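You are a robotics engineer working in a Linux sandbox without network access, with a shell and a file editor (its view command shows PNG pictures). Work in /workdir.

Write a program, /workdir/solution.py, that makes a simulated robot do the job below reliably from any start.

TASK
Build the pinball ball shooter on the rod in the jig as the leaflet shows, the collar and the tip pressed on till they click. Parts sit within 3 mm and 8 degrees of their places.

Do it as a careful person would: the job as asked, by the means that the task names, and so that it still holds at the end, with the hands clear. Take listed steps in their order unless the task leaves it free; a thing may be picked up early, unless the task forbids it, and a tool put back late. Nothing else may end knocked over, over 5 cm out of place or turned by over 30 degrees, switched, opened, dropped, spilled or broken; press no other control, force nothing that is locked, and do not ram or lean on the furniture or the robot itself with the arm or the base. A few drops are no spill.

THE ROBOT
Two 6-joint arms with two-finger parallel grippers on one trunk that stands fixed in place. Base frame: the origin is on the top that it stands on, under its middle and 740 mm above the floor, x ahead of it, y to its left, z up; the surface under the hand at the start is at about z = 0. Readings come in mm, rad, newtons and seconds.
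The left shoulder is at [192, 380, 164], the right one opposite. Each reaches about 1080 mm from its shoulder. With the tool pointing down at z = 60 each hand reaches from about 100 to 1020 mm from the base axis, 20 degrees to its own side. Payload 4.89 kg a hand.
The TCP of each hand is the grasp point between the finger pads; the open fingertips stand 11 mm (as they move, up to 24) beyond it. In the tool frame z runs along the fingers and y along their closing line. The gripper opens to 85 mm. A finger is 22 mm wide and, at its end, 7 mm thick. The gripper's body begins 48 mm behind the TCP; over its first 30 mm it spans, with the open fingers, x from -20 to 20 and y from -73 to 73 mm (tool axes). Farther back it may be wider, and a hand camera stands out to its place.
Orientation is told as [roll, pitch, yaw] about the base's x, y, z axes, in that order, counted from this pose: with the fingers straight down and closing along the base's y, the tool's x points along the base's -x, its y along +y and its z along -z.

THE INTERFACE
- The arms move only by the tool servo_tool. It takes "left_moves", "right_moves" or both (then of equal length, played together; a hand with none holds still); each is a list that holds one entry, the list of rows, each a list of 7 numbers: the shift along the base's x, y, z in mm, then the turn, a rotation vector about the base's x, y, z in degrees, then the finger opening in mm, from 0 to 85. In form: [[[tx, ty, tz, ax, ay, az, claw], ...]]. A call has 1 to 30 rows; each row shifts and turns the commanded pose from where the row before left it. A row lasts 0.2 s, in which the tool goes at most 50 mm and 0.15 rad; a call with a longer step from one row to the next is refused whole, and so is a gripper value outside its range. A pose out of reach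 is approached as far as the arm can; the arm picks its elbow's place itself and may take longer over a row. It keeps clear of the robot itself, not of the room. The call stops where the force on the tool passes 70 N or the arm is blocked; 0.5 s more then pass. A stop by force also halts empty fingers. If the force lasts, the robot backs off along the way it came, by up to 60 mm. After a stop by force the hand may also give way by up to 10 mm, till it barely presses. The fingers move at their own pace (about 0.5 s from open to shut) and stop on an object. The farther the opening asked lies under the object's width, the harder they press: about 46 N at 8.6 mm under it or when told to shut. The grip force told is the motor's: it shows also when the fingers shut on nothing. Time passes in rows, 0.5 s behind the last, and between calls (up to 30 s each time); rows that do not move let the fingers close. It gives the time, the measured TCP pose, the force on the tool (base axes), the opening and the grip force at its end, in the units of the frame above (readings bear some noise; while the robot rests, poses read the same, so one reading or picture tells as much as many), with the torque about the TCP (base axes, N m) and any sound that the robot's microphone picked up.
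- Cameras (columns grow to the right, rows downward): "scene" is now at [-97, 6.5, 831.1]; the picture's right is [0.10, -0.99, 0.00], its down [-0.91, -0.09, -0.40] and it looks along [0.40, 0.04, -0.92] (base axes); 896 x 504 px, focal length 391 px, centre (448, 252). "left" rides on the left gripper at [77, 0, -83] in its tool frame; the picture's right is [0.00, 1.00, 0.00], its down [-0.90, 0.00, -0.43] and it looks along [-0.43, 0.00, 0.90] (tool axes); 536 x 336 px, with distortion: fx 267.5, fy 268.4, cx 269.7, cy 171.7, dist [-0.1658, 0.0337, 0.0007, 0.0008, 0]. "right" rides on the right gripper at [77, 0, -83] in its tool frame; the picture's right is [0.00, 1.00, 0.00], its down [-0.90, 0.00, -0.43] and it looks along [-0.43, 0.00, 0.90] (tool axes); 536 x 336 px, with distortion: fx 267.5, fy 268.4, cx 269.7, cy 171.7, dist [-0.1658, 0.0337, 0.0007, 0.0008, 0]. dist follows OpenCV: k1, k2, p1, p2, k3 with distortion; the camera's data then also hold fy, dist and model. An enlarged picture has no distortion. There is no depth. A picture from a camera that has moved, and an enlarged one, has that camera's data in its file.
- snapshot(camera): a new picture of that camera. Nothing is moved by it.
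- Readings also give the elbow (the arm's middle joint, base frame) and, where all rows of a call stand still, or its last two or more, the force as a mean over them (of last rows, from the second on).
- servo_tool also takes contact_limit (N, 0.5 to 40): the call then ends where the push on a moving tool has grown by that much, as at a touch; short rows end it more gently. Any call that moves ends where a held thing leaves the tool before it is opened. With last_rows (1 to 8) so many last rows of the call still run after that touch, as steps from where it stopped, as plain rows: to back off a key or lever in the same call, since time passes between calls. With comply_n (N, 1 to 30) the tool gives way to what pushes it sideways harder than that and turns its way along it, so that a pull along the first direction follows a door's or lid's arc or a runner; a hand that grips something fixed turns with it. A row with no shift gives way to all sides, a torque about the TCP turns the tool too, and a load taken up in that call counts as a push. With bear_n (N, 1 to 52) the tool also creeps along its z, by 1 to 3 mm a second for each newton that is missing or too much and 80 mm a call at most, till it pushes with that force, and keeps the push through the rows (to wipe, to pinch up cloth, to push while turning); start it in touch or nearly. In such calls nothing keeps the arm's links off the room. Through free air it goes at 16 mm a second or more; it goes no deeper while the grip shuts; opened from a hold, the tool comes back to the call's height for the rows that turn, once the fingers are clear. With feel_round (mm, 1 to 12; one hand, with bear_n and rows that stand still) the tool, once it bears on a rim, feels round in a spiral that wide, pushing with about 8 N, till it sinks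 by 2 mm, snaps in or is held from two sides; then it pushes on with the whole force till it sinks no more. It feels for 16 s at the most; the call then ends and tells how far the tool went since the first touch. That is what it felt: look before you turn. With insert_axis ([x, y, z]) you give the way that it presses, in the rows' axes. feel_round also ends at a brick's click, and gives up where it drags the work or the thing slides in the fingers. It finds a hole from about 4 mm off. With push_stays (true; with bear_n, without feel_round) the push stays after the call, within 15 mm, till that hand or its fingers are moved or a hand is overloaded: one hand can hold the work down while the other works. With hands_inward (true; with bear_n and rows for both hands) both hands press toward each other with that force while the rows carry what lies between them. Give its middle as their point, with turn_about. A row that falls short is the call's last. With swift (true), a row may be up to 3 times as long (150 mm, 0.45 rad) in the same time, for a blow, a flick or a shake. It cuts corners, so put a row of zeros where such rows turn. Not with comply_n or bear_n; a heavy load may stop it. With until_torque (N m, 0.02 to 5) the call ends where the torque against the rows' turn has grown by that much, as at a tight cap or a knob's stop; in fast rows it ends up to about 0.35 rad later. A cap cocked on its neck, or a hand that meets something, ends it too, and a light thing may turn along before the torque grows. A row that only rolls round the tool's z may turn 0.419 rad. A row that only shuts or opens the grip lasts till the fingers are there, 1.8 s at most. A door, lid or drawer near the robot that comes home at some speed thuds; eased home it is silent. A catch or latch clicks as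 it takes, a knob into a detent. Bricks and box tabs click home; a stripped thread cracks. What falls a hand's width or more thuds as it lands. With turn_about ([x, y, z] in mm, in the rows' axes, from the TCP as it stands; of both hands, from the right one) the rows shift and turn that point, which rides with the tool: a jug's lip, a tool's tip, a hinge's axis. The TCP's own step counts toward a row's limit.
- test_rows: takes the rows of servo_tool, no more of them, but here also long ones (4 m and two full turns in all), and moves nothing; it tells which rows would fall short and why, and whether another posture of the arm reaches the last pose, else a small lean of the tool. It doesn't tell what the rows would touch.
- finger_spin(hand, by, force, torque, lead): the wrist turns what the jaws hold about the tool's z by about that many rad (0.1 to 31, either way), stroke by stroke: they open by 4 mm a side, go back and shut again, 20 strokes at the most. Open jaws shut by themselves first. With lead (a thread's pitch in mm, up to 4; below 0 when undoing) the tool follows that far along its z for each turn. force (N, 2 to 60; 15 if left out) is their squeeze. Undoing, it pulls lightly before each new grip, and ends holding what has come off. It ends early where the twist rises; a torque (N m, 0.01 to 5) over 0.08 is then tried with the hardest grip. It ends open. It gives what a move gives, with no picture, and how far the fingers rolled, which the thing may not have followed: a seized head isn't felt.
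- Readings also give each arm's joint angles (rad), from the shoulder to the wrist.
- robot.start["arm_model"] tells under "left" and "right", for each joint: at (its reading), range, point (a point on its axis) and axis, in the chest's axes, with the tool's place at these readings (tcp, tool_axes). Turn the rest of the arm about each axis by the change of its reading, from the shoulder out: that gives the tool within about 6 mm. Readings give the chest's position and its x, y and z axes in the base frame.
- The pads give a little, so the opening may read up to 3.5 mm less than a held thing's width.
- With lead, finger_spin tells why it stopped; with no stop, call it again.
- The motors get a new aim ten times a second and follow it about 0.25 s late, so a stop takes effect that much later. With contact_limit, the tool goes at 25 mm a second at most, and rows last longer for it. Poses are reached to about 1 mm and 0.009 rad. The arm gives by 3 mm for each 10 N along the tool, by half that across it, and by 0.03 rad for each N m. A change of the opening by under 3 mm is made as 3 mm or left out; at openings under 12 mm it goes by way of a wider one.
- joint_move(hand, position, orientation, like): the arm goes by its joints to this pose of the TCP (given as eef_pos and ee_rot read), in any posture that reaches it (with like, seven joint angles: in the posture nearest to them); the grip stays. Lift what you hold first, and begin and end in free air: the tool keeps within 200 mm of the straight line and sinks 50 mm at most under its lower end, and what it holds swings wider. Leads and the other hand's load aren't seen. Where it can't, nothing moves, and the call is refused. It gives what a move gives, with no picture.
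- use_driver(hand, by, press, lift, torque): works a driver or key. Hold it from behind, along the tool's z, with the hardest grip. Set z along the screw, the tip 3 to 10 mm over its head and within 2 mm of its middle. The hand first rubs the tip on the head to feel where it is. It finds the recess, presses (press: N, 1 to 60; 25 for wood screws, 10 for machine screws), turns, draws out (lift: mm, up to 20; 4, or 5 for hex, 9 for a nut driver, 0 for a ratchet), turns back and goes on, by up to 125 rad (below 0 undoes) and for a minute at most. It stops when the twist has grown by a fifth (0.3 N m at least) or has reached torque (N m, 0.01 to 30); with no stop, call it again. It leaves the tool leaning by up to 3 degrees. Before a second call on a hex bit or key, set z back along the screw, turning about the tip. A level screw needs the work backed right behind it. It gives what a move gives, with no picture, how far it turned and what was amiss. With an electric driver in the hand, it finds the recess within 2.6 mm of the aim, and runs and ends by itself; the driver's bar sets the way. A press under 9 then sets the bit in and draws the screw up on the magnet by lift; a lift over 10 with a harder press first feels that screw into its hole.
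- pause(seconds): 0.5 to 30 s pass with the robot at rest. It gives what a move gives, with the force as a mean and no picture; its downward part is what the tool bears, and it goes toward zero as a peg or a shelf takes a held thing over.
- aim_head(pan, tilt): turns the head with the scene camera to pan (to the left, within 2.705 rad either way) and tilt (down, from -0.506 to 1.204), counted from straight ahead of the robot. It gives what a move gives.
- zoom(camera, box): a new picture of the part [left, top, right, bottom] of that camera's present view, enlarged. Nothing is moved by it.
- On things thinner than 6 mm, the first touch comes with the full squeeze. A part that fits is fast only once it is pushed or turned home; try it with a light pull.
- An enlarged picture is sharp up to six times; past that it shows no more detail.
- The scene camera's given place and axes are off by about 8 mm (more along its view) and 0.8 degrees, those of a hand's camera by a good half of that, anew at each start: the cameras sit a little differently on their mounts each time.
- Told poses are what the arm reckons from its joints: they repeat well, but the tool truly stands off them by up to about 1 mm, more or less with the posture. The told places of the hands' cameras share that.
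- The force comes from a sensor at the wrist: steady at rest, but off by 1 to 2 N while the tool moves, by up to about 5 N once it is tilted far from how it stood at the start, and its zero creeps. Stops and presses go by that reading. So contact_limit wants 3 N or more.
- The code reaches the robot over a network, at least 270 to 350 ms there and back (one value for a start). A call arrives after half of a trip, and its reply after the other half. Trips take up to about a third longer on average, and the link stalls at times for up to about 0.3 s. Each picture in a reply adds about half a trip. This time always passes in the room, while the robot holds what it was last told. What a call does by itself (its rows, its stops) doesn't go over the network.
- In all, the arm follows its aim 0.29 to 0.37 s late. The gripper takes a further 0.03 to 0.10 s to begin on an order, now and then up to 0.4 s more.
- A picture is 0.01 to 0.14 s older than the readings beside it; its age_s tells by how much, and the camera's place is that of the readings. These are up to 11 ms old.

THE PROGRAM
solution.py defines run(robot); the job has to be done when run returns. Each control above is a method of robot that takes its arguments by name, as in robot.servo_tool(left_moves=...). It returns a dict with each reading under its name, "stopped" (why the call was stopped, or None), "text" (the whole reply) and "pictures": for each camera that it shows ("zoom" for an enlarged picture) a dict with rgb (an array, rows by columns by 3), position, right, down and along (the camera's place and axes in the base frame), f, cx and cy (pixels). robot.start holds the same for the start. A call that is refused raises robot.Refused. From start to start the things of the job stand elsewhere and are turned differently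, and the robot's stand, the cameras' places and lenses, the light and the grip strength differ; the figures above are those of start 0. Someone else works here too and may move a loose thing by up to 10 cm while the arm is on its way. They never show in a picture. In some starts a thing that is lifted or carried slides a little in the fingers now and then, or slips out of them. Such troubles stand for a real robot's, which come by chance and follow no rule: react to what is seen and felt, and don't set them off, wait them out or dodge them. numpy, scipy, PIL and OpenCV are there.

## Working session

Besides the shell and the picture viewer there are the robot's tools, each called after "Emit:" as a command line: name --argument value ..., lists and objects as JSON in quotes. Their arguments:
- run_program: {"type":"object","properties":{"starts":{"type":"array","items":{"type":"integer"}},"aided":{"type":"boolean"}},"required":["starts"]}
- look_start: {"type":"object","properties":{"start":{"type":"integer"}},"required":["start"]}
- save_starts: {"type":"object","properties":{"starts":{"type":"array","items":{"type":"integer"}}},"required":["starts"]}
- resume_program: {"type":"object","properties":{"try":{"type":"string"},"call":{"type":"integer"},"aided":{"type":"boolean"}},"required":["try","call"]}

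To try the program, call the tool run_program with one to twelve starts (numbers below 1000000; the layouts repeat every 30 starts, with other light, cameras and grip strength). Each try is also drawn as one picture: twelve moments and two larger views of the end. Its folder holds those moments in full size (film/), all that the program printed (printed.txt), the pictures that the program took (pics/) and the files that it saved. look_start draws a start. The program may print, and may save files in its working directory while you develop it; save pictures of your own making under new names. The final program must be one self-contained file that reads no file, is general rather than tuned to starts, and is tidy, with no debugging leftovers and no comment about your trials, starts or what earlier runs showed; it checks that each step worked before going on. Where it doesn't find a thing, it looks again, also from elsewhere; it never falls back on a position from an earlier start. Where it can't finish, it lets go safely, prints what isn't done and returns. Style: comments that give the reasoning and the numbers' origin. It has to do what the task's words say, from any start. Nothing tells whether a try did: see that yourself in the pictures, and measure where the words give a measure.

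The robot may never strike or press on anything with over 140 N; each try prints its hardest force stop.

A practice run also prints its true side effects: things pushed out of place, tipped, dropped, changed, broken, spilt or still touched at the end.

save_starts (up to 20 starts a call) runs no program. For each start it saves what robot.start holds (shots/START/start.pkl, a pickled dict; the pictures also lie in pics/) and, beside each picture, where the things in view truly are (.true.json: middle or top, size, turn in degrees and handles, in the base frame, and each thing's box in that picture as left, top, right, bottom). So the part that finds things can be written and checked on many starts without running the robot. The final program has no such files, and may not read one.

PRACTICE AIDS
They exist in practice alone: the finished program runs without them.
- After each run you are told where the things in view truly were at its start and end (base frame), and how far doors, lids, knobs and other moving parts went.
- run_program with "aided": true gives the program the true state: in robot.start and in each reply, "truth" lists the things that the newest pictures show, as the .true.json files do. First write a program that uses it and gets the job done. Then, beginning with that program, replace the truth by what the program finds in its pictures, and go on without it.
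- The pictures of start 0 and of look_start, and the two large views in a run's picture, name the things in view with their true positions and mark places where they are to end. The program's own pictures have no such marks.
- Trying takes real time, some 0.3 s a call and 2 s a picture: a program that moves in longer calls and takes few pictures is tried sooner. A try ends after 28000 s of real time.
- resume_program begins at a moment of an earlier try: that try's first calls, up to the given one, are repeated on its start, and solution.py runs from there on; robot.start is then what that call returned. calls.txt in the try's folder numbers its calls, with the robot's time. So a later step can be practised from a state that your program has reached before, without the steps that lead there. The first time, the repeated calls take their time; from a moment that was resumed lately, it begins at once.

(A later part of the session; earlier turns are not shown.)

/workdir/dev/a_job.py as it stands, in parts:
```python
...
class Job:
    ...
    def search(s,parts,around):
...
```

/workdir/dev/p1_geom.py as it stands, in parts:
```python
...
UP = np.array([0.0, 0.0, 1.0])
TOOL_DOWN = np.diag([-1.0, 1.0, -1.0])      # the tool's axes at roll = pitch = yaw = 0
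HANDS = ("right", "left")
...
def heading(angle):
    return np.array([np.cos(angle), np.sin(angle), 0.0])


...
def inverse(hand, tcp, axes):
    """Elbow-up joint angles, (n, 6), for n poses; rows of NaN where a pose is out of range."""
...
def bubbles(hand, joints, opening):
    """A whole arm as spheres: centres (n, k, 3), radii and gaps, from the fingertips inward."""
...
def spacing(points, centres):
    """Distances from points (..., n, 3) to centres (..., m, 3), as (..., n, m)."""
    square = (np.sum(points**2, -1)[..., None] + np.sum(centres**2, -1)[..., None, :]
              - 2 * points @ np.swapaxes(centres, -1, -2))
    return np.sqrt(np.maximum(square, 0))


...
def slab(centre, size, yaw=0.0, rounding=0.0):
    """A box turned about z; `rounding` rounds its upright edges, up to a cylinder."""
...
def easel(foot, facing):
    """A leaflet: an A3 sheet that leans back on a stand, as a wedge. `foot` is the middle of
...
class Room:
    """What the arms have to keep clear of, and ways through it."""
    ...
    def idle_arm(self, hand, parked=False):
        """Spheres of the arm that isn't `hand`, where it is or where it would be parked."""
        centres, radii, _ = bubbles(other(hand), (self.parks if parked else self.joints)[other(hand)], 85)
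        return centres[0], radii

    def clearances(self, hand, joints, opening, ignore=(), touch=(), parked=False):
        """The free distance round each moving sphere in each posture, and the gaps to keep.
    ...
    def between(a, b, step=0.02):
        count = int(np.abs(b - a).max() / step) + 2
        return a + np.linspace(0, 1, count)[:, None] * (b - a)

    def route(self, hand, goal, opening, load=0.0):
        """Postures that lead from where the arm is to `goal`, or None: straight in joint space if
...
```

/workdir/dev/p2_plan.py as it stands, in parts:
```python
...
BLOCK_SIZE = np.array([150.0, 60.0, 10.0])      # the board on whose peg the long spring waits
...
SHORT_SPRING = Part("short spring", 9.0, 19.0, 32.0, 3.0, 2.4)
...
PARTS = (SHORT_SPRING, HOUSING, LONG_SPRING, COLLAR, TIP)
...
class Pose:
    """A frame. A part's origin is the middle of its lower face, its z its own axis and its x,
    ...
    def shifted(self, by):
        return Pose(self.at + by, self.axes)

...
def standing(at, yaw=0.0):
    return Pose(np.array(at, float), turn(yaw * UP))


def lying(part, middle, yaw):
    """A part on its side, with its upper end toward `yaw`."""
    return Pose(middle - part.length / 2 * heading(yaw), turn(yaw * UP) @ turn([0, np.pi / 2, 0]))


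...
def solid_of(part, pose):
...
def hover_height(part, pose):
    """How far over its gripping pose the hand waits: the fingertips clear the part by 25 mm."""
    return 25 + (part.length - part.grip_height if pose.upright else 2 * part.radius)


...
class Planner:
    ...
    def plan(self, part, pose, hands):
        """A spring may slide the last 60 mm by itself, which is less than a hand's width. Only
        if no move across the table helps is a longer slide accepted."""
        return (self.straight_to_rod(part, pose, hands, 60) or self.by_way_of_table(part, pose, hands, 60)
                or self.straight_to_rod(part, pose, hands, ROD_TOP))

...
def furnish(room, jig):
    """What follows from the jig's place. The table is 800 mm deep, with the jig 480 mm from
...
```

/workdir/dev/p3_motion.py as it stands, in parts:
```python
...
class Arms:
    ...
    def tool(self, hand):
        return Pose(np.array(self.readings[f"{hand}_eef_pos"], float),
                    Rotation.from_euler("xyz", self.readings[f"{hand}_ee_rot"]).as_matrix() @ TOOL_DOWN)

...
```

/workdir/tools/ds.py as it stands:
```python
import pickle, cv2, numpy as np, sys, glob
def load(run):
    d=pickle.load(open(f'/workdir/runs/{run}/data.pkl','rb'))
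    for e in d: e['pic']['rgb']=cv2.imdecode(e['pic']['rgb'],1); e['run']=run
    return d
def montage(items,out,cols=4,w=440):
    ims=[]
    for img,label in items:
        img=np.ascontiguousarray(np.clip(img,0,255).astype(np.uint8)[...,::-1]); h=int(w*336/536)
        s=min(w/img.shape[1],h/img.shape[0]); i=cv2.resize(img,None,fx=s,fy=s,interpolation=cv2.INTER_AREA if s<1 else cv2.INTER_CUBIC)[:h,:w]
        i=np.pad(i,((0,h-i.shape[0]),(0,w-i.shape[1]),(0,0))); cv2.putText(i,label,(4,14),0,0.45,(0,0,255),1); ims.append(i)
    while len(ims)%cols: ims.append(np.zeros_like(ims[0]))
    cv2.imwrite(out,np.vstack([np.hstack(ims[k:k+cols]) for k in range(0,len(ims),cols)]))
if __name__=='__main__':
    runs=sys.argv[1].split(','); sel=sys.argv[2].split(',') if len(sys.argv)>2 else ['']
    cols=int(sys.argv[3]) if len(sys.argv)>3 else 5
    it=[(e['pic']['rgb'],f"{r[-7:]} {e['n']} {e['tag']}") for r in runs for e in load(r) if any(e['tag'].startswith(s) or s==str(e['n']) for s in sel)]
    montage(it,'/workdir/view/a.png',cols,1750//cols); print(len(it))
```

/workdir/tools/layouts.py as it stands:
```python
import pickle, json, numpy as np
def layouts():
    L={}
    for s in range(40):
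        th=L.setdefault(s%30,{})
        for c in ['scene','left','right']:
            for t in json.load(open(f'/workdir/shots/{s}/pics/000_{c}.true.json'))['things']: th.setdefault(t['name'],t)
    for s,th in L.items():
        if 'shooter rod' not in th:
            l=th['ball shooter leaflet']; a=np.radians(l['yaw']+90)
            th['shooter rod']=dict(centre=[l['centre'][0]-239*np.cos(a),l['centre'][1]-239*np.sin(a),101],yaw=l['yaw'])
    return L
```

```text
[138 t=265.1] on rod True {'name': 'white shooter tip', 'centre': [232.0, 74.0, 192.0], 'size': [16.0, 16.0, 22.0], 'yaw': -61.0, 'tilt': 0, 'foot_top_z': [180.0, 203.0]}
[138 t=265.1] done 476.4527747631073

start 12: the program ran to its end; ended at 205 s after 113 calls; force stops 0; side effects: none; picture: runs/011_start12/film.png
truly, at the start (base frame, mm): short barrel spring middle [323.0, 395.0, 10.0], turned -54.0 degrees; shooter housing middle [256.0, -199.0, 23.0], turned -28.0 degrees; long shooter spring middle [236.0, 359.0, 44.0], turned -101.0 degrees; brass shooter collar middle [87.0, 34.0, 5.0], turned 152.0 degrees; white shooter tip middle [147.0, -11.0, 8.0], turned 53.0 degrees; ball shooter leaflet middle [466.0, 122.0, 133.0], turned -78.0 degrees; shooter rod middle [232.0, 74.0, 101.0], turned -78.0 degrees; playfield leaflet middle [345.0, 812.0, 133.0], turned -78.0 degrees
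truly, at the end (base frame, mm): short barrel spring middle [232.0, 74.0, 42.0], turned -77.0 degrees; shooter housing middle [232.0, 74.0, 74.0], turned -79.0 degrees; long shooter spring middle [285.0, 283.0, 7.0], turned -156.0 degrees; brass shooter collar middle [87.0, 34.0, 5.0], turned 152.0 degrees; white shooter tip middle [147.0, -11.0, 8.0], turned 53.0 degrees; spring peg block middle [226.0, 310.0, 10.0], turned -101.0 degrees; shooter rod middle [232.0, 74.0, 101.0], turned -78.0 degrees; ball shooter leaflet middle [466.0, 122.0, 133.0], turned -78.0 degrees; scrap tray middle [146.0, 567.0, 13.0], turned -78.0 degrees
'yaw': -156.0, 'tilt': 90, 'foot_top_z': [-2.0, 16.0]}
[76 t=148.4] tiles 1 unseen 0.7792292619203135
[76 t=148.4] long spring {'name': 'long shooter spring', 'centre': [285.0, 283.0, 7.0], 'size': [14.0, 14.0, 67.0], 'yaw': -156.0, 'tilt': 90, 'foot_top_z': [-1.0, 16.0]}
[76 t=148.4] plan right -12 30.0 0.7 None 0.0
   call 79 156.4 ['stopped in row 9 (right hand): the force on the tool changed by as much as was asked; the commanded pose now l']
[80 t=157.8] SETBACK touched on the way down
[81 t=157.8] {'name': 'long shooter spring', 'centre': [285.0, 283.0, 7.0], 'size': [14.0, 14.0, 67.0], 'yaw': -156.0, 'tilt': 90, 'foot_top_z': [-2.0, 16.0]}
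[86 t=163.8] tiles 1 unseen 0.7648595689092097
[86 t=163.8] long spring {'name': 'long shooter spring', 'centre': [285.0, 283.0, 7.0], 'size': [14.0, 14.0, 67.0], 'yaw': -156.0, 'tilt': 90, 'foot_top_z': [-2.0, 16.0]}
[86 t=163.8] plan right -12 30.0 0.6 None 0.0
   call 89 170.9 ['stopped in row 9 (right hand): the force on the tool changed by as much as was asked; the commanded pose now l']
[90 t=172.2] SETBACK touched on the way down
[91 t=172.2] {'name': 'long shooter spring', 'centre': [285.0, 283.0, 7.0], 'size': [14.0, 14.0, 67.0], 'yaw': -156.0, 'tilt': 90, 'foot_top_z': [-2.0, 16.0]}
[96 t=178.7] tiles 1 unseen 0.7661659046374918
[96 t=178.7] long spring {'name': 'long shooter spring', 'centre': [285.0, 283.0, 7.0], 'size': [14.0, 14.0, 67.0], 'yaw': -156.0, 'tilt': 90, 'foot_top_z': [-2.0, 16.0]}
[96 t=178.7] plan right -12 30.0 0.6 None 0.0
   call 99 185.9 ['stopped in row 9 (right hand): the force on the tool changed by as much as was asked; the commanded pose now l']
[100 t=187.3] SETBACK touched on the way down
[101 t=187.3] {'name': 'long shooter spring', 'centre': [285.0, 283.0, 7.0], 'size': [14.0, 14.0, 67.0], 'yaw': -156.0, 'tilt': 90, 'foot_top_z': [-2.0, 16.0]}
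[106 t=193.4] tiles 1 unseen 0.7661659046374918
[106 t=193.4] long spring {'name': 'long shooter spring', 'centre': [285.0, 283.0, 7.0], 'size': [14.0, 14.0, 67.0], 'yaw': -156.0, 'tilt': 90, 'foot_top_z': [-2.0, 16.0]}
[106 t=193.4] plan right -12 30.0 0.6 None 0.0
   call 109 200.6 ['stopped in row 9 (right hand): the force on the tool changed by as much as was asked; the commanded pose now l']
[110 t=201.9] SETBACK touched on the way down
[111 t=201.9] {'name': 'long shooter spring', 'centre': [285.0, 283.0, 7.0], 'size': [14.0, 14.0, 67.0], 'yaw': -156.0, 'tilt': 90, 'foot_top_z': [-2.0, 16.0]}
[113 t=205.3] done 321.0881624221802

start 13: the program ran to its end; ended at 292 s after 144 calls; force stops 0; side effects: none; picture: runs/011_start13/film.png
truly, at the start (base frame, mm): short barrel spring middle [136.0, 129.0, 10.0], turned 97.0 degrees; shooter housing middle [281.0, -173.0, 23.0], turned 16.0 degrees; long shooter spring middle [159.0, 316.0, 44.0], turned -68.0 degrees; brass shooter collar middle [167.0, 224.0, 15.0], turned 69.0 degrees; white shooter tip middle [228.0, -11.0, 8.0], turned 11.0 degrees; ball shooter leaflet middle [466.0, 122.0, 133.0], turned -78.0 degrees; spring peg block middle [178.0, 270.0, 10.0], turned -68.0 degrees; scrap tray middle [146.0, 567.0, 13.0], turned -78.0 degrees; shooter rod middle [232.0, 74.0, 101.0], turned -78.0 degrees
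truly, at the end (base frame, mm): shooter housing middle [233.0, 74.0, 74.0], turned 102.0 degrees; long shooter spring middle [232.0, 75.0, 130.0], turned -67.0 degrees; brass shooter collar middle [232.0, 74.0, 169.0], turned 68.0 degrees; white shooter tip middle [232.0, 74.0, 192.0], turned 151.0 degrees; shooter rod middle [232.0, 74.0, 101.0], turned -78.0 degrees; ball shooter leaflet middle [466.0, 122.0, 133.0], turned -78.0 degrees; spring peg block middle [178.0, 270.0, 10.0], turned -68.0 degrees
s much as was asked; the commanded pose now ']
[107 t=221.9] press 174.8 [-0.5 -0.5  1.2] 10.6 0
[108 t=223.4] press 174.7 [-0.5 -1.   7. ] 10.6 0
[109 t=224.8] press 174.3 [-0.6 -1.3 14.1] 10.6 0
[110 t=226.2] press 174.1 [-1.1 -1.6 20.2] 10.6 0
   call 111 227.7 ['heard: snap']
[111 t=227.7] press 173.3 [-0.9 -2.1 24.3] 11.0 1
[112 t=229.1] press 173.2 [-1.4 -2.8 31.9] 11.8 1
[115 t=232.9] on rod True {'name': 'brass shooter collar', 'centre': [232.0, 74.0, 169.0], 'size': [18.0, 18.0, 10.0], 'yaw': 68.0, 'tilt': 0, 'foot_top_z': [164.0, 174.0]}
[115 t=232.9] tip {'name': 'white shooter tip', 'centre': [228.0, -11.0, 8.0], 'size': [16.0, 16.0, 22.0], 'yaw': 11.0, 'tilt': 90, 'foot_top_z': [0.0, 16.0]}
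[115 t=232.9] plan right -12 22.0 2.4 None 0.0
[119 t=245.7] grip 14.1 [ 0.5  0.5 -0.  -0.3 -0.1  0.4]
[121 t=247.6] lifted tip off [-0.3  0.4 -0.1] tool [-0.2 -0.5  0.1] tilt 90 yaw -76.0 -79 op 14.1 F [-0.1  0.4 -0.7] 
[124 t=256.4] atrod tip off [-0.2 -0.  -0.2] tool [-0.2  0.1 -0.1] tilt 0 yaw 151.0 -30 op 14.1 F [ 2.8 -1.1  3.6] 
   call 126 261.5 ['stopped in row 10 (right hand): the force on the tool changed by as much as was asked; the commanded pose now ']
[126 t=261.5] entered 0 [ 0.1  0.  -5.2] [ 2.6 -0.8  4.6]
   call 127 263.8 ['stopped in row 7 (right hand): the force on the tool changed by as much as was asked; the commanded pose now l']
[127 t=263.8] sunk to 185.0 True [ 2.8 -0.5  2.3] [  0.4   0.4 -11.   -0.   -0.4   0.1]
[128 t=263.8] seated tip off [ 0.5  0.5 -0.2] tool [-0.1 -0.7  0.2] tilt 0 yaw 151.0 -30 op 16.0 F [ 2.8 -0.5  2.3] 
[132 t=269.2] on rod True {'name': 'white shooter tip', 'centre': [232.0, 74.0, 196.0], 'size': [16.0, 16.0, 22.0], 'yaw': 151.0, 'tilt': 0, 'foot_top_z': [185.0, 207.0]}
[134 t=275.4] press opening 0.0
   call 135 279.0 ['stopped in row 14 (right hand): the force on the tool changed by as much as was asked; the commanded pose now ']
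[135 t=279.0] press 206.6 [-0.2  0.   0.4] 0.0 1
[136 t=280.5] press 206.5 [-0.4  0.2  6.7] 0.0 1
[137 t=282.0] press 206.5 [ 0.  -0.1 13.2] 0.0 1
   call 138 283.4 ['heard: snap']
[138 t=283.4] press 202.3 [-0.3  0.1 12.1] 0.0 2
[139 t=284.8] press 202.3 [-0.6  0.1 18.4] 0.0 2
[140 t=286.3] press 201.9 [-0.7 -0.6 24.8] 0.0 2
[141 t=287.7] press 201.8 [-0.7 -1.  29.2] 0.0 2
[144 t=291.4] on rod True {'name': 'white shooter tip', 'centre': [232.0, 74.0, 192.0], 'size': [16.0, 16.0, 22.0], 'yaw': 151.0, 'tilt': 0, 'foot_top_z': [180.0, 203.0]}
[144 t=291.4] done 542.1025586128235
```

```bash
cd /workdir; python3 - <<'EOF'
import re,glob
for s in [0,2,5,6,8,9,10,11,12,13]:
    print('==',s)
    n=0
    for l in open(f'runs/011_start{s}/printed.txt'):
        l=l.rstrip()
        m=re.search(r'\] (\w+) (.*) off \[(.*?)\] tool \[(.*?)\] tilt (\d+)',l)
        show=False
        if m:
            d=[float(x) for x in m[3].split()]
            show=max(map(abs,d))>1.5 or (int(m[5])>1 and int(m[5])<88)
        elif 'MOVED' in l or ('call' in l and 'as was asked' not in l and 'snap' not in l) or 'blocked' in l: show=True
        elif 'SETBACK' in l:
            n+=1; show=n<3
        if show: print(re.sub(r"'name': |'size': \[.*?\], ",'',l)[:210])
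EOF
```

```text
== 0
[132 t=278.8] lifted tip off [ 8.5 -6.7  0.2] tool [  0.8 -10.8  -0.2] tilt 90 yaw 149.0 146 op 18.7 F [ 0.8  0.3 -0.1]
[146 t=311.1] atrod tip off [ 0.1 -1.3 -0.1] tool [ 0.2 -0.2 -1.3] tilt 3 yaw -62.0 105 op 13.3 F [ 1.4 -3.9  1.5]
[150 t=318.2] seated tip off [ 0.3 -1.4  0.4] tool [ 0.7 -0.1 -1.3] tilt 3 yaw -62.0 105 op 15.6 F [ 1.1 -3.1 -1.2]
== 2
[44 t=83.9] seated short spring off [ -0.1  -0.6 141.3] tool [  91.6    0.4 -107.6] tilt 0 yaw 89.0 90 op 17.2 F [0.2 0.8 0.4] UNSEEN
[117 t=235.2] SETBACK wrong width
[129 t=255.2] SETBACK wrong width
== 5
[31 t=47.2] SETBACK there is no free way for the arm
[34 t=53.4] SETBACK there is no free way for the arm
== 6
== 8
[32 t=55.1] MOVED [116.  92.   0.] {'short barrel spring', 'centre': [69.0, 58.0, 10.0], 'yaw': -110.0, 'tilt': 0, 'foot_top_z': [0.0, 19.0]}
[32 t=55.1] SETBACK moved
== 9
[119 t=233.4] atrod tip off [2.5 1.3 0.5] tool [-0.1 -0.8 -2.7] tilt 2 yaw 35.0 -135 op 12.9 F [1.8 0.8 0.6]
[123 t=240.4] seated tip off [2.4 1.1 1.2] tool [ 0.7 -0.9 -2.7] tilt 3 yaw 34.0 -135 op 15.5 F [2.  0.4 0.4]
== 10
[109 t=217.6] MOVED [ 232.5 -246.7    8. ] {'white shooter tip', 'centre': [311.0, -220.0, 8.0], 'yaw': 27.0, 'tilt': 90, 'foot_top_z': [-2.0, 18.0]}
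[109 t=217.6] SETBACK moved
   call 119 232.8 ['stopped in row 1 (right hand): the force on the tool passed its limit at 70 N (the readings are from after the']
[119 t=232.8] SETBACK a move was stopped: stopped in row 1 (right hand): the force on the tool passed its limit at 70 N (the readings are from after the stop); the commanded pose is now the measured one
== 11
== 12
[56 t=103.4] atrod housing off [-0.2 -0.3 -3.6] tool [-2.1 -0.2  3. ] tilt 1 yaw -79.0 -78 op 18.5 F [ 0.5  0.8 -0.8]
[60 t=115.0] seated housing off [ 0.3 -0.  -3.7] tool [-2.6 -0.1  2.7] tilt 1 yaw -79.0 -78 op 18.5 F [0.5 0.7 1.2]
   call 70 142.9 ['stopped in row 5 (right hand): the held thing left the tool; the commanded pose is now the measured one']
[70 t=142.9] SETBACK a move was stopped: stopped in row 5 (right hand): the held thing left the tool; the commanded pose is now the measured one
[80 t=157.8] SETBACK touched on the way down
== 13
[30 t=51.4] MOVED [136. 129.   0.] {'short barrel spring', 'centre': [154.0, 185.0, 10.0], 'yaw': 96.0, 'tilt': 0, 'foot_top_z': [0.0, 19.0]}
[30 t=51.4] SETBACK moved
```

```bash
cd /workdir; sed -n 116,121p runs/011_start10/calls.txt | cut -c1-260; echo; sed -n 112,116p runs/011_start2/calls.txt | cut -c1-260; echo; sed -n 66,71p runs/011_start12/calls.txt | cut -c1-200; grep -n "long spring" runs/011_start12/printed.txt | head -5 | cut -c1-220; python3 - <<'EOF'
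import sys; sys.path.insert(0,'tools')
from ds import *
it=[]
for r,sel in (('011_start3',None),('011_start10',(117,120)),('011_start2',(113,118)),('011_start5',(96,99,101,104)),('011_start12',(68,69,71,75,76,56,52))):
    for e in load(r):
        if (sel is None and e['n']<10) or (sel and e['n'] in sel): it.append((e['pic']['rgb'],f"{r[-7:]} {e['n']} {e['tag']}"))
montage(it,'view/a.png',4,440)
EOF
```

```text
116 228.4 s servo_tool
117 228.7 s zoom
118 231.8 s servo_tool
119 232.8 s servo_tool
120 233.1 s zoom
121 234.6 s servo_tool

112 227.9 s servo_tool
113 228.2 s zoom
114 230.9 s servo_tool
115 232.2 s servo_tool
116 233.6 s servo_tool

66 135.6 s servo_tool
67 135.9 s zoom
68 139.7 s servo_tool
69 141.0 s servo_tool
70 142.9 s servo_tool
71 143.2 s zoom
23:[64 t=125.6] long spring {'name': 'long shooter spring', 'centre': [236.0, 359.0, 44.0], 'size': [14.0, 14.0, 67.0], 'yaw': -101.0, 'tilt': 0, 'foot_top_z': [10.0, 77.0]}
30:[76 t=148.4] long spring {'name': 'long shooter spring', 'centre': [285.0, 283.0, 7.0], 'size': [14.0, 14.0, 67.0], 'yaw': -156.0, 'tilt': 90, 'foot_top_z': [-1.0, 16.0]}
36:[86 t=163.8] long spring {'name': 'long shooter spring', 'centre': [285.0, 283.0, 7.0], 'size': [14.0, 14.0, 67.0], 'yaw': -156.0, 'tilt': 90, 'foot_top_z': [-2.0, 16.0]}
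42:[96 t=178.7] long spring {'name': 'long shooter spring', 'centre': [285.0, 283.0, 7.0], 'size': [14.0, 14.0, 67.0], 'yaw': -156.0, 'tilt': 90, 'foot_top_z': [-2.0, 16.0]}
48:[106 t=193.4] long spring {'name': 'long shooter spring', 'centre': [285.0, 283.0, 7.0], 'size': [14.0, 14.0, 67.0], 'yaw': -156.0, 'tilt': 90, 'foot_top_z': [-2.0, 16.0]}
```

View /workdir/view/a.png

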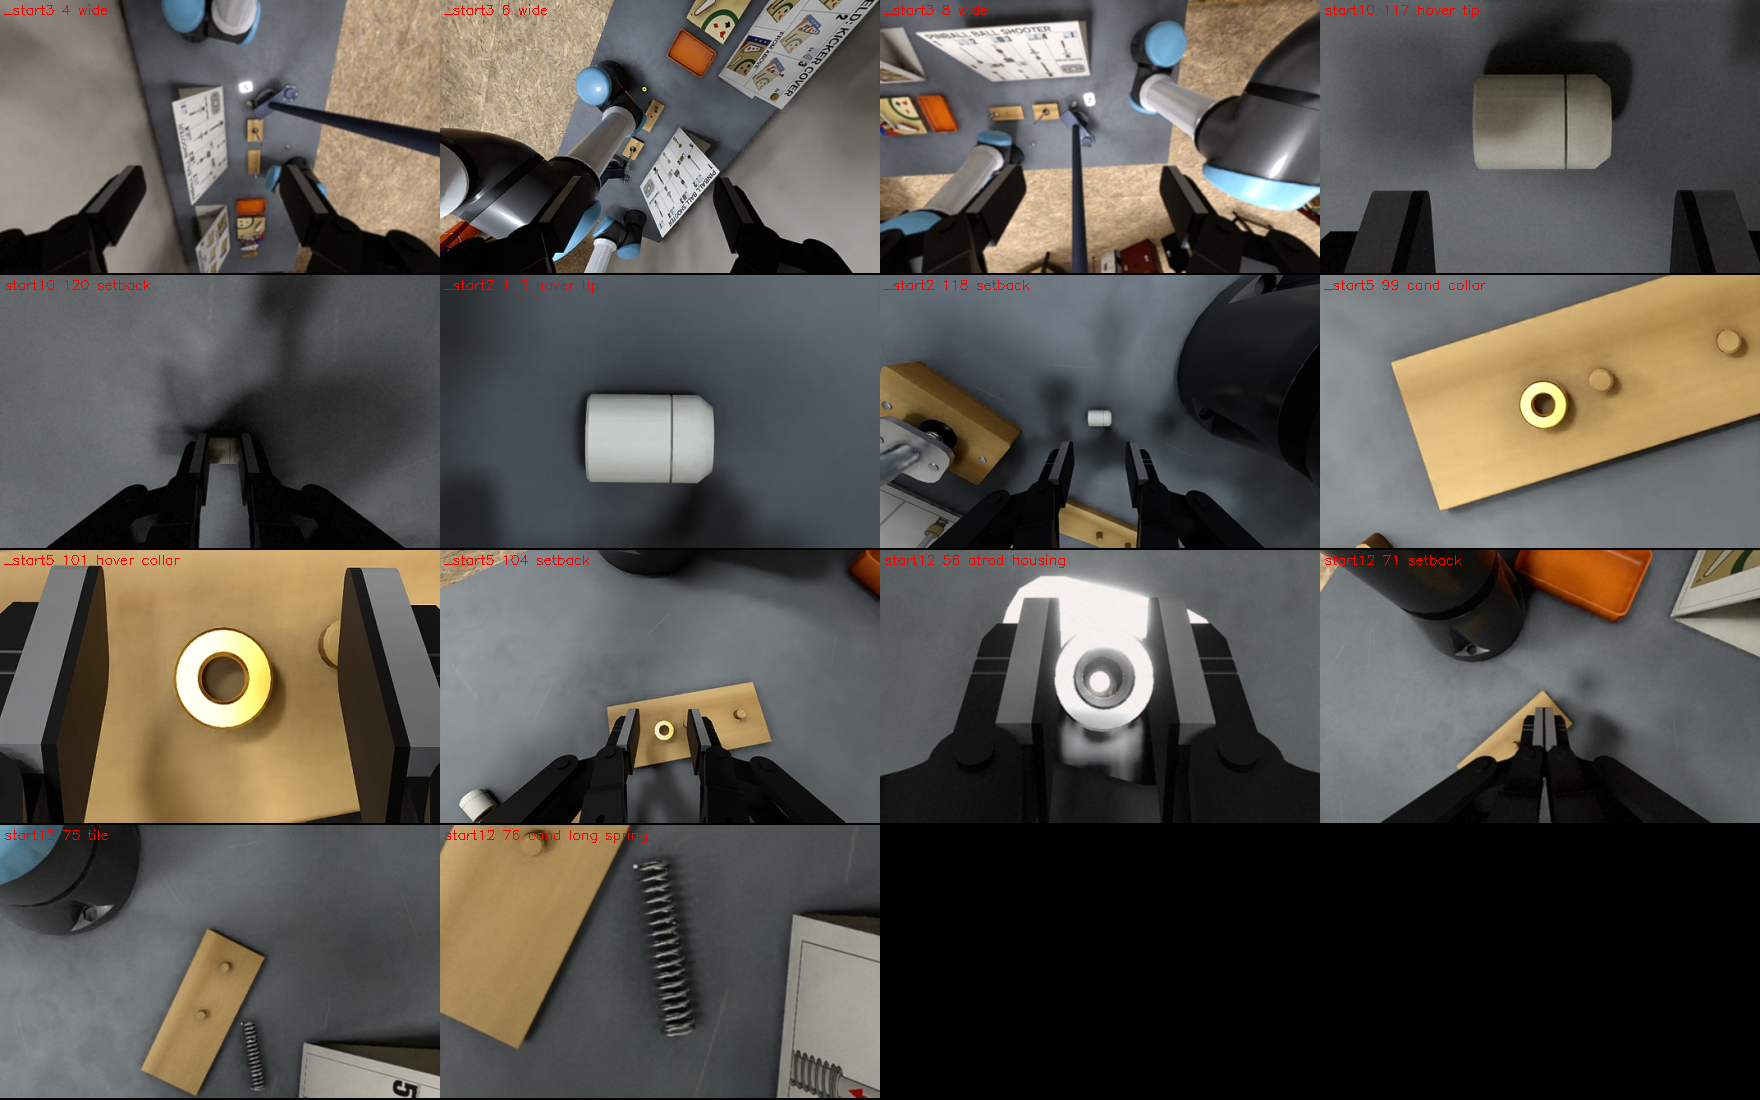

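```bash
cd /workdir; cat > tools/lib.py <<'EOF'
import sys,time,pickle,glob,os; sys.path[:0]=['/workdir/tools']
for f in sorted(glob.glob('/workdir/dev/p[0-9]_*.py')): exec(compile(open(f).read(),f,'exec'))
from ds import load, montage
from layouts import layouts
np.set_printoptions(precision=2,suppress=True,linewidth=200)
NAMES=dict(zip(PARTS,['short barrel spring','shooter housing','long shooter spring','brass shooter collar','white shooter tip']))
def true_pose(part,t):
    c=np.array(t['centre'],float)
    return standing([*c[:2],t['foot_top_z'][0]],np.radians(t['yaw'])) if t['tilt']<45 else lying(part,c,np.radians(t['yaw']))
def tool_of(e,h=None):
    h=h or e['hand']; r=e['read']; return Pose(np.array(r[h+'_eef_pos']),Rotation.from_euler('xyz',r[h+'_ee_rot']).as_matrix()@TOOL_DOWN)
def world(th,e=None):
    room=Room(); r=th['shooter rod']; jig=standing([*r['centre'][:2],0],np.radians(r['yaw']+90)); furnish(room,jig)
    t=th['ball shooter leaflet']; a=np.radians(t['yaw']+90); room.solids['leaflet']=easel(np.array(t['centre'])*[1,1,0]-97*heading(a),a)
    if 'spring peg block' in th: t=th['spring peg block']; room.solids['block']=slab(np.array(t['centre'])*[1,1,.5],BLOCK_SIZE,np.radians(t['yaw']))
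    poses={p:true_pose(p,th[n]) for p,n in NAMES.items() if n in th and th[n]['centre'][2]<46 and np.linalg.norm(np.array(th[n]['centre'][:2])-jig.at[:2])>5}
    for p in poses: room.solids[p.name]=solid_of(p,poses[p])
    if e: room.joints={h:np.delete(e['read'][h+'_joint angles'],2) for h in HANDS}; room.parks=dict(room.joints)
    return room,jig,poses
EOF
cat > tools/t_r.py <<'EOF'
exec(open('/workdir/tools/lib.py').read())
for run,n in (('011_start7',34),('011_start5',32)):
    e=[e for e in load(run) if e['n']==n][0]; room,jig,poses=world(e['truth'],e); pl=Planner(room,jig)
    g=pl.plan(SHORT_SPRING,poses[SHORT_SPRING],['right']); t=g.tool.shifted(hover_height(SHORT_SPRING,poses[SHORT_SPRING])*UP); q=inverse('right',t.at,t.axes)[0]
    print(room.joints,q)
    for op in (85,34):
        cl,_=room.clearances('right',[room.joints['right'],q],op); print(op,cl.min(1),cl.argmin(1),room.route('right',q,op))
    p=room.between(room.joints['right'],q,.1); cl,_=room.clearances('right',p,85); print(cl.min(1).round(),cl.argmin(1))
e=[e for e in load('011_start2') if e['n']==113][0]; room,jig,poses=world(e['truth'],e); T=tool_of(e); print(room.joints,T)
for dz in (0,-23,-41):
    q=inverse('right',T.at+dz*UP,T.axes); c,r,g=bubbles('right',q,38); o,ro=room.idle_arm('right'); d=spacing(c[0],o)-r[:,None]-ro; i=np.unravel_index(d.argmin(),d.shape); print(dz,d.min(),i,c[0][i[0]],o[i[1]],len(r), room.clearances('right',q,38,('tip',),('table',))[0].round())
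EOF
python3 tools/t_r.py
```

```text
{'right': array([1.03, 0.76, 0.42, 1.38, 1.38, 2.36]), 'left': array([ 1.38, -0.14,  0.49,  0.34,  1.57,  0.  ])} [0.8  0.2  2.67 3.41 1.1  2.5 ]
85 [89.73  2.  ] [68 16] None
34 [89.73 21.27] [68 18] [array([1.03, 0.76, 0.42, 1.38, 1.38, 2.36]), array([1.04, 0.76, 0.42, 1.38, 1.38, 2.36]), array([ 0.8 , -0.42,  2.38,  2.5 ,  1.1 ,  2.5 ]), array([0.8 , 0.2 , 2.67, 3.41, 1.1 , 2.5 ])]
[ 90.  94.  98.  98.  90.  77.  56.  45.  39.  34.  32.  31.  32.  35.  41.  48.  37.   7. -21. -29.  -8.   4.   5.   2.] [68 68 77 77  7  7 20 20 20 20 20 20 20 20 20 20 44 39 39 39 38  7  3 16]
{'right': array([-1.6 ,  0.15,  1.24,  1.24,  1.34,  1.  ]), 'left': array([ 0.79, -0.15,  0.5 ,  0.35,  1.57,  0.  ])} [ 0.11  0.34  1.96  1.77  2.05 -0.67]
85 [77.6  -3.04] [77 24] None
34 [77.6  10.93] [77 24] None
[ 78.  79.  83.  89.  97.  98.  98.  98.  87.  59.  36.  20.   1. -19. -24. -35. -30. -19.  -3.] [77 77 77 77 77 77 77 77 20 20 20 20 42 42 45 45 39 32 24]
{'right': array([1.26, 0.63, 1.46, 2.1 , 1.56, 1.09]), 'left': array([-2.77, -0.14,  0.49,  0.34,  1.57,  0.  ])} Pose(at=array([139.6, 283.4,  75.7]), axes=array([[-0.98, -0.18, -0.  ],
       [-0.18,  0.98,  0.02],
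       [-0.  ,  0.02, -1.  ]]))
0 28.080203785439977 (np.int64(31), np.int64(80)) [122.49 338.75 153.07] [ 60. 420. 164.] 83 [[ 64.  68.  66.  62.  62.  69.  77.  61.  61.  63.  63.  70.  78.  57.  58.  60.  72.  82.  77.  73.  43.  39.  38.  35.  74.  82.  77.  73.  36.  32.  31.  28.  79.  96.  95.  47.  51.  54.  75.
   54.  66.  73.  94.  95.  59.  73.  92. 114. 133.  85.  93. 112.  98.  81.  72.  73.  83. 103. 134. 171. 172. 172. 178. 183. 207. 187. 144. 103.  65.  88. 108. 133. 163. 195. 206. 157. 108.  98.
   98.  98.]]
-23 26.75231910772088 (np.int64(31), np.int64(81)) [122.49 338.75 130.07] [ 60. 420. 114.] 83 [[ 58.  71.  61.  65.  53.  57.  62.  62.  61.  61.  55.  58.  64.  59.  58.  58.  53.  65.  77.  73.  43.  40.  36.  34.  56.  67.  77.  73.  37.  34.  29.  27.  62.  83.  95.  48.  49.  54.  73.
   51.  67.  70.  95.  94.  53.  63.  79.  98. 116.  66.  74.  95.  81.  60.  50.  51.  63.  84. 116. 155. 170. 169. 175. 180. 198. 180. 139.  97.  58.  81. 101. 127. 158. 191. 204. 156. 108.  98.
   98.  98.]]
-41 25.517641644623083 (np.int64(31), np.int64(81)) [122.49 338.75 112.07] [ 60. 420. 114.] 83 [[ 58.  76.  60.  70.  51.  52.  54.  66.  63.  62.  53.  53.  56.  63.  60.  58.  40.  49.  62.  73.  42.  40.  37.  33.  43.  52.  64.  73.  36.  33.  31.  26.  49.  69.  91.  47.  51.  52.  74.
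   51.  65.  71.  93.  95.  50.  57.  70.  87. 104.  52.  61.  84.  68.  45.  33.  35.  49.  69. 102. 143. 168. 167. 172. 178. 190. 172. 135.  92.  53.  76.  96. 122. 154. 188. 203. 155. 108.  98.
   98.  98.]]
```

```bash
cd /workdir && ls -la . dev tools runs | head -120 && wc -l dev/*.py tools/*.py
```

```text
.:
total 88
drwxr-xr-x  9 agent agent  4096 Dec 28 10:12 .
drwxr-xr-x 22 root  root   4096 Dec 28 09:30 ..
drwxr-xr-x  2 agent agent  4096 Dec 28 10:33 dev
drwxr-xr-x  2 agent agent  4096 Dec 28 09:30 pics
drwxr-xr-x 23 agent agent  4096 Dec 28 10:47 runs
drwxr-xr-x 42 agent agent  4096 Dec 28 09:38 shots
-rw-r--r--  1 agent agent 51899 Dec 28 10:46 solution.py
drwxr-xr-x  3 agent agent  4096 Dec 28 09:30 start0
drwxr-xr-x  2 agent agent  4096 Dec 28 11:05 tools
drwxr-xr-x  2 agent agent  4096 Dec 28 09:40 view

dev:
total 100
drwxr-xr-x 2 agent agent  4096 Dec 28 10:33 .
drwxr-xr-x 9 agent agent  4096 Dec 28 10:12 ..
-rw-r--r-- 1 agent agent 12393 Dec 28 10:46 a_job.py
-rw-r--r-- 1 agent agent  1403 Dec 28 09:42 e1.py
-rw-r--r-- 1 agent agent  1921 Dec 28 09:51 e2.py
-rw-r--r-- 1 agent agent  3782 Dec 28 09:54 e3.py
-rw-r--r-- 1 agent agent  3972 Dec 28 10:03 e4.py
-rw-r--r-- 1 agent agent   652 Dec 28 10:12 e5.py
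-rw-r--r-- 1 agent agent  2835 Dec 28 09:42 lib0.py
-rw-r--r-- 1 agent agent 15724 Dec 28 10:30 p1_geom.py
-rw-r--r-- 1 agent agent 14951 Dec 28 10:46 p2_plan.py
-rw-r--r-- 1 agent agent  4248 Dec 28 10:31 p3_motion.py
-rw-r--r-- 1 agent agent  4583 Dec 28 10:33 p4_view.py
-rw-r--r-- 1 agent agent  3921 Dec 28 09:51 x_bot.py

runs:
total 92
drwxr-xr-x 23 agent agent 4096 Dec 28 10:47 .
drwxr-xr-x  9 agent agent 4096 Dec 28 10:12 ..
drwxr-xr-x  3 agent agent 4096 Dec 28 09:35 002_start1
drwxr-xr-x  4 agent agent 4096 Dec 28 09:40 004_start1
drwxr-xr-x  4 agent agent 4096 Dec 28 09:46 005_start4
drwxr-xr-x  4 agent agent 4096 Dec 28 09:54 006_start13
drwxr-xr-x  4 agent agent 4096 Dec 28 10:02 007_start13
drwxr-xr-x  4 agent agent 4096 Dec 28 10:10 008_start13
drwxr-xr-x  4 agent agent 4096 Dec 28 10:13 009_start7
drwxr-xr-x  4 agent agent 4096 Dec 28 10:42 010_start1
drwxr-xr-x  4 agent agent 4096 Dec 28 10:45 010_start4
drwxr-xr-x  4 agent agent 4096 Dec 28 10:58 011_start0
drwxr-xr-x  4 agent agent 4096 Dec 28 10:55 011_start10
drwxr-xr-x  4 agent agent 4096 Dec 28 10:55 011_start11
drwxr-xr-x  4 agent agent 4096 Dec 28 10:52 011_start12
drwxr-xr-x  4 agent agent 4096 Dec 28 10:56 011_start13
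drwxr-xr-x  4 agent agent 4096 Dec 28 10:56 011_start2
drwxr-xr-x  4 agent agent 4096 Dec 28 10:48 011_start3
drwxr-xr-x  4 agent agent 4096 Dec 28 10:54 011_start5
drwxr-xr-x  4 agent agent 4096 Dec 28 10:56 011_start6
drwxr-xr-x  4 agent agent 4096 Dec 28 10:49 011_start7
drwxr-xr-x  4 agent agent 4096 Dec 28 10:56 011_start8
drwxr-xr-x  4 agent agent 4096 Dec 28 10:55 011_start9

tools:
total 68
drwxr-xr-x 2 agent agent 4096 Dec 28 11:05 .
drwxr-xr-x 9 agent agent 4096 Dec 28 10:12 ..
-rw-r--r-- 1 agent agent 1191 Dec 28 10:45 ds.py
-rw-r--r-- 1 agent agent  542 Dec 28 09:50 layouts.py
-rw-r--r-- 1 agent agent 1533 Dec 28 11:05 lib.py
-rw-r--r-- 1 agent agent  597 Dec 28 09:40 mont.py
-rw-r--r-- 1 agent agent  264 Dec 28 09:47 ov.py
-rw-r--r-- 1 agent agent 1021 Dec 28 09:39 summ.py
-rw-r--r-- 1 agent agent 1025 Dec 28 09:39 summ2.py
-rw-r--r-- 1 agent agent  520 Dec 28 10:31 t_cam.py
-rw-r--r-- 1 agent agent 1280 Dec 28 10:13 t_grip.py
-rw-r--r-- 1 agent agent 2114 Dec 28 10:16 t_plan.py
-rw-r--r-- 1 agent agent 1081 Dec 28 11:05 t_r.py
-rw-r--r-- 1 agent agent 2486 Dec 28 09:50 t_reach.py
-rw-r--r-- 1 agent agent  277 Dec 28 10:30 t_start.py
-rw-r--r-- 1 agent agent  852 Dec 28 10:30 t_tight.py
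-rw-r--r-- 1 agent agent 1066 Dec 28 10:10 t_w.py
  175 dev/a_job.py
   34 dev/e1.py
   31 dev/e2.py
   33 dev/e3.py
   36 dev/e4.py
   11 dev/e5.py
   49 dev/lib0.py
  311 dev/p1_geom.py
  292 dev/p2_plan.py
   96 dev/p3_motion.py
   88 dev/p4_view.py
   59 dev/x_bot.py
   18 tools/ds.py
   12 tools/layouts.py
   19 tools/lib.py
   10 tools/mont.py
    5 tools/ov.py
   13 tools/summ.py
   15 tools/summ2.py
    9 tools/t_cam.py
   17 tools/t_grip.py
   30 tools/t_plan.py
   11 tools/t_r.py
   33 tools/t_reach.py
    4 tools/t_start.py
   16 tools/t_tight.py
   19 tools/t_w.py
 1446 total
```

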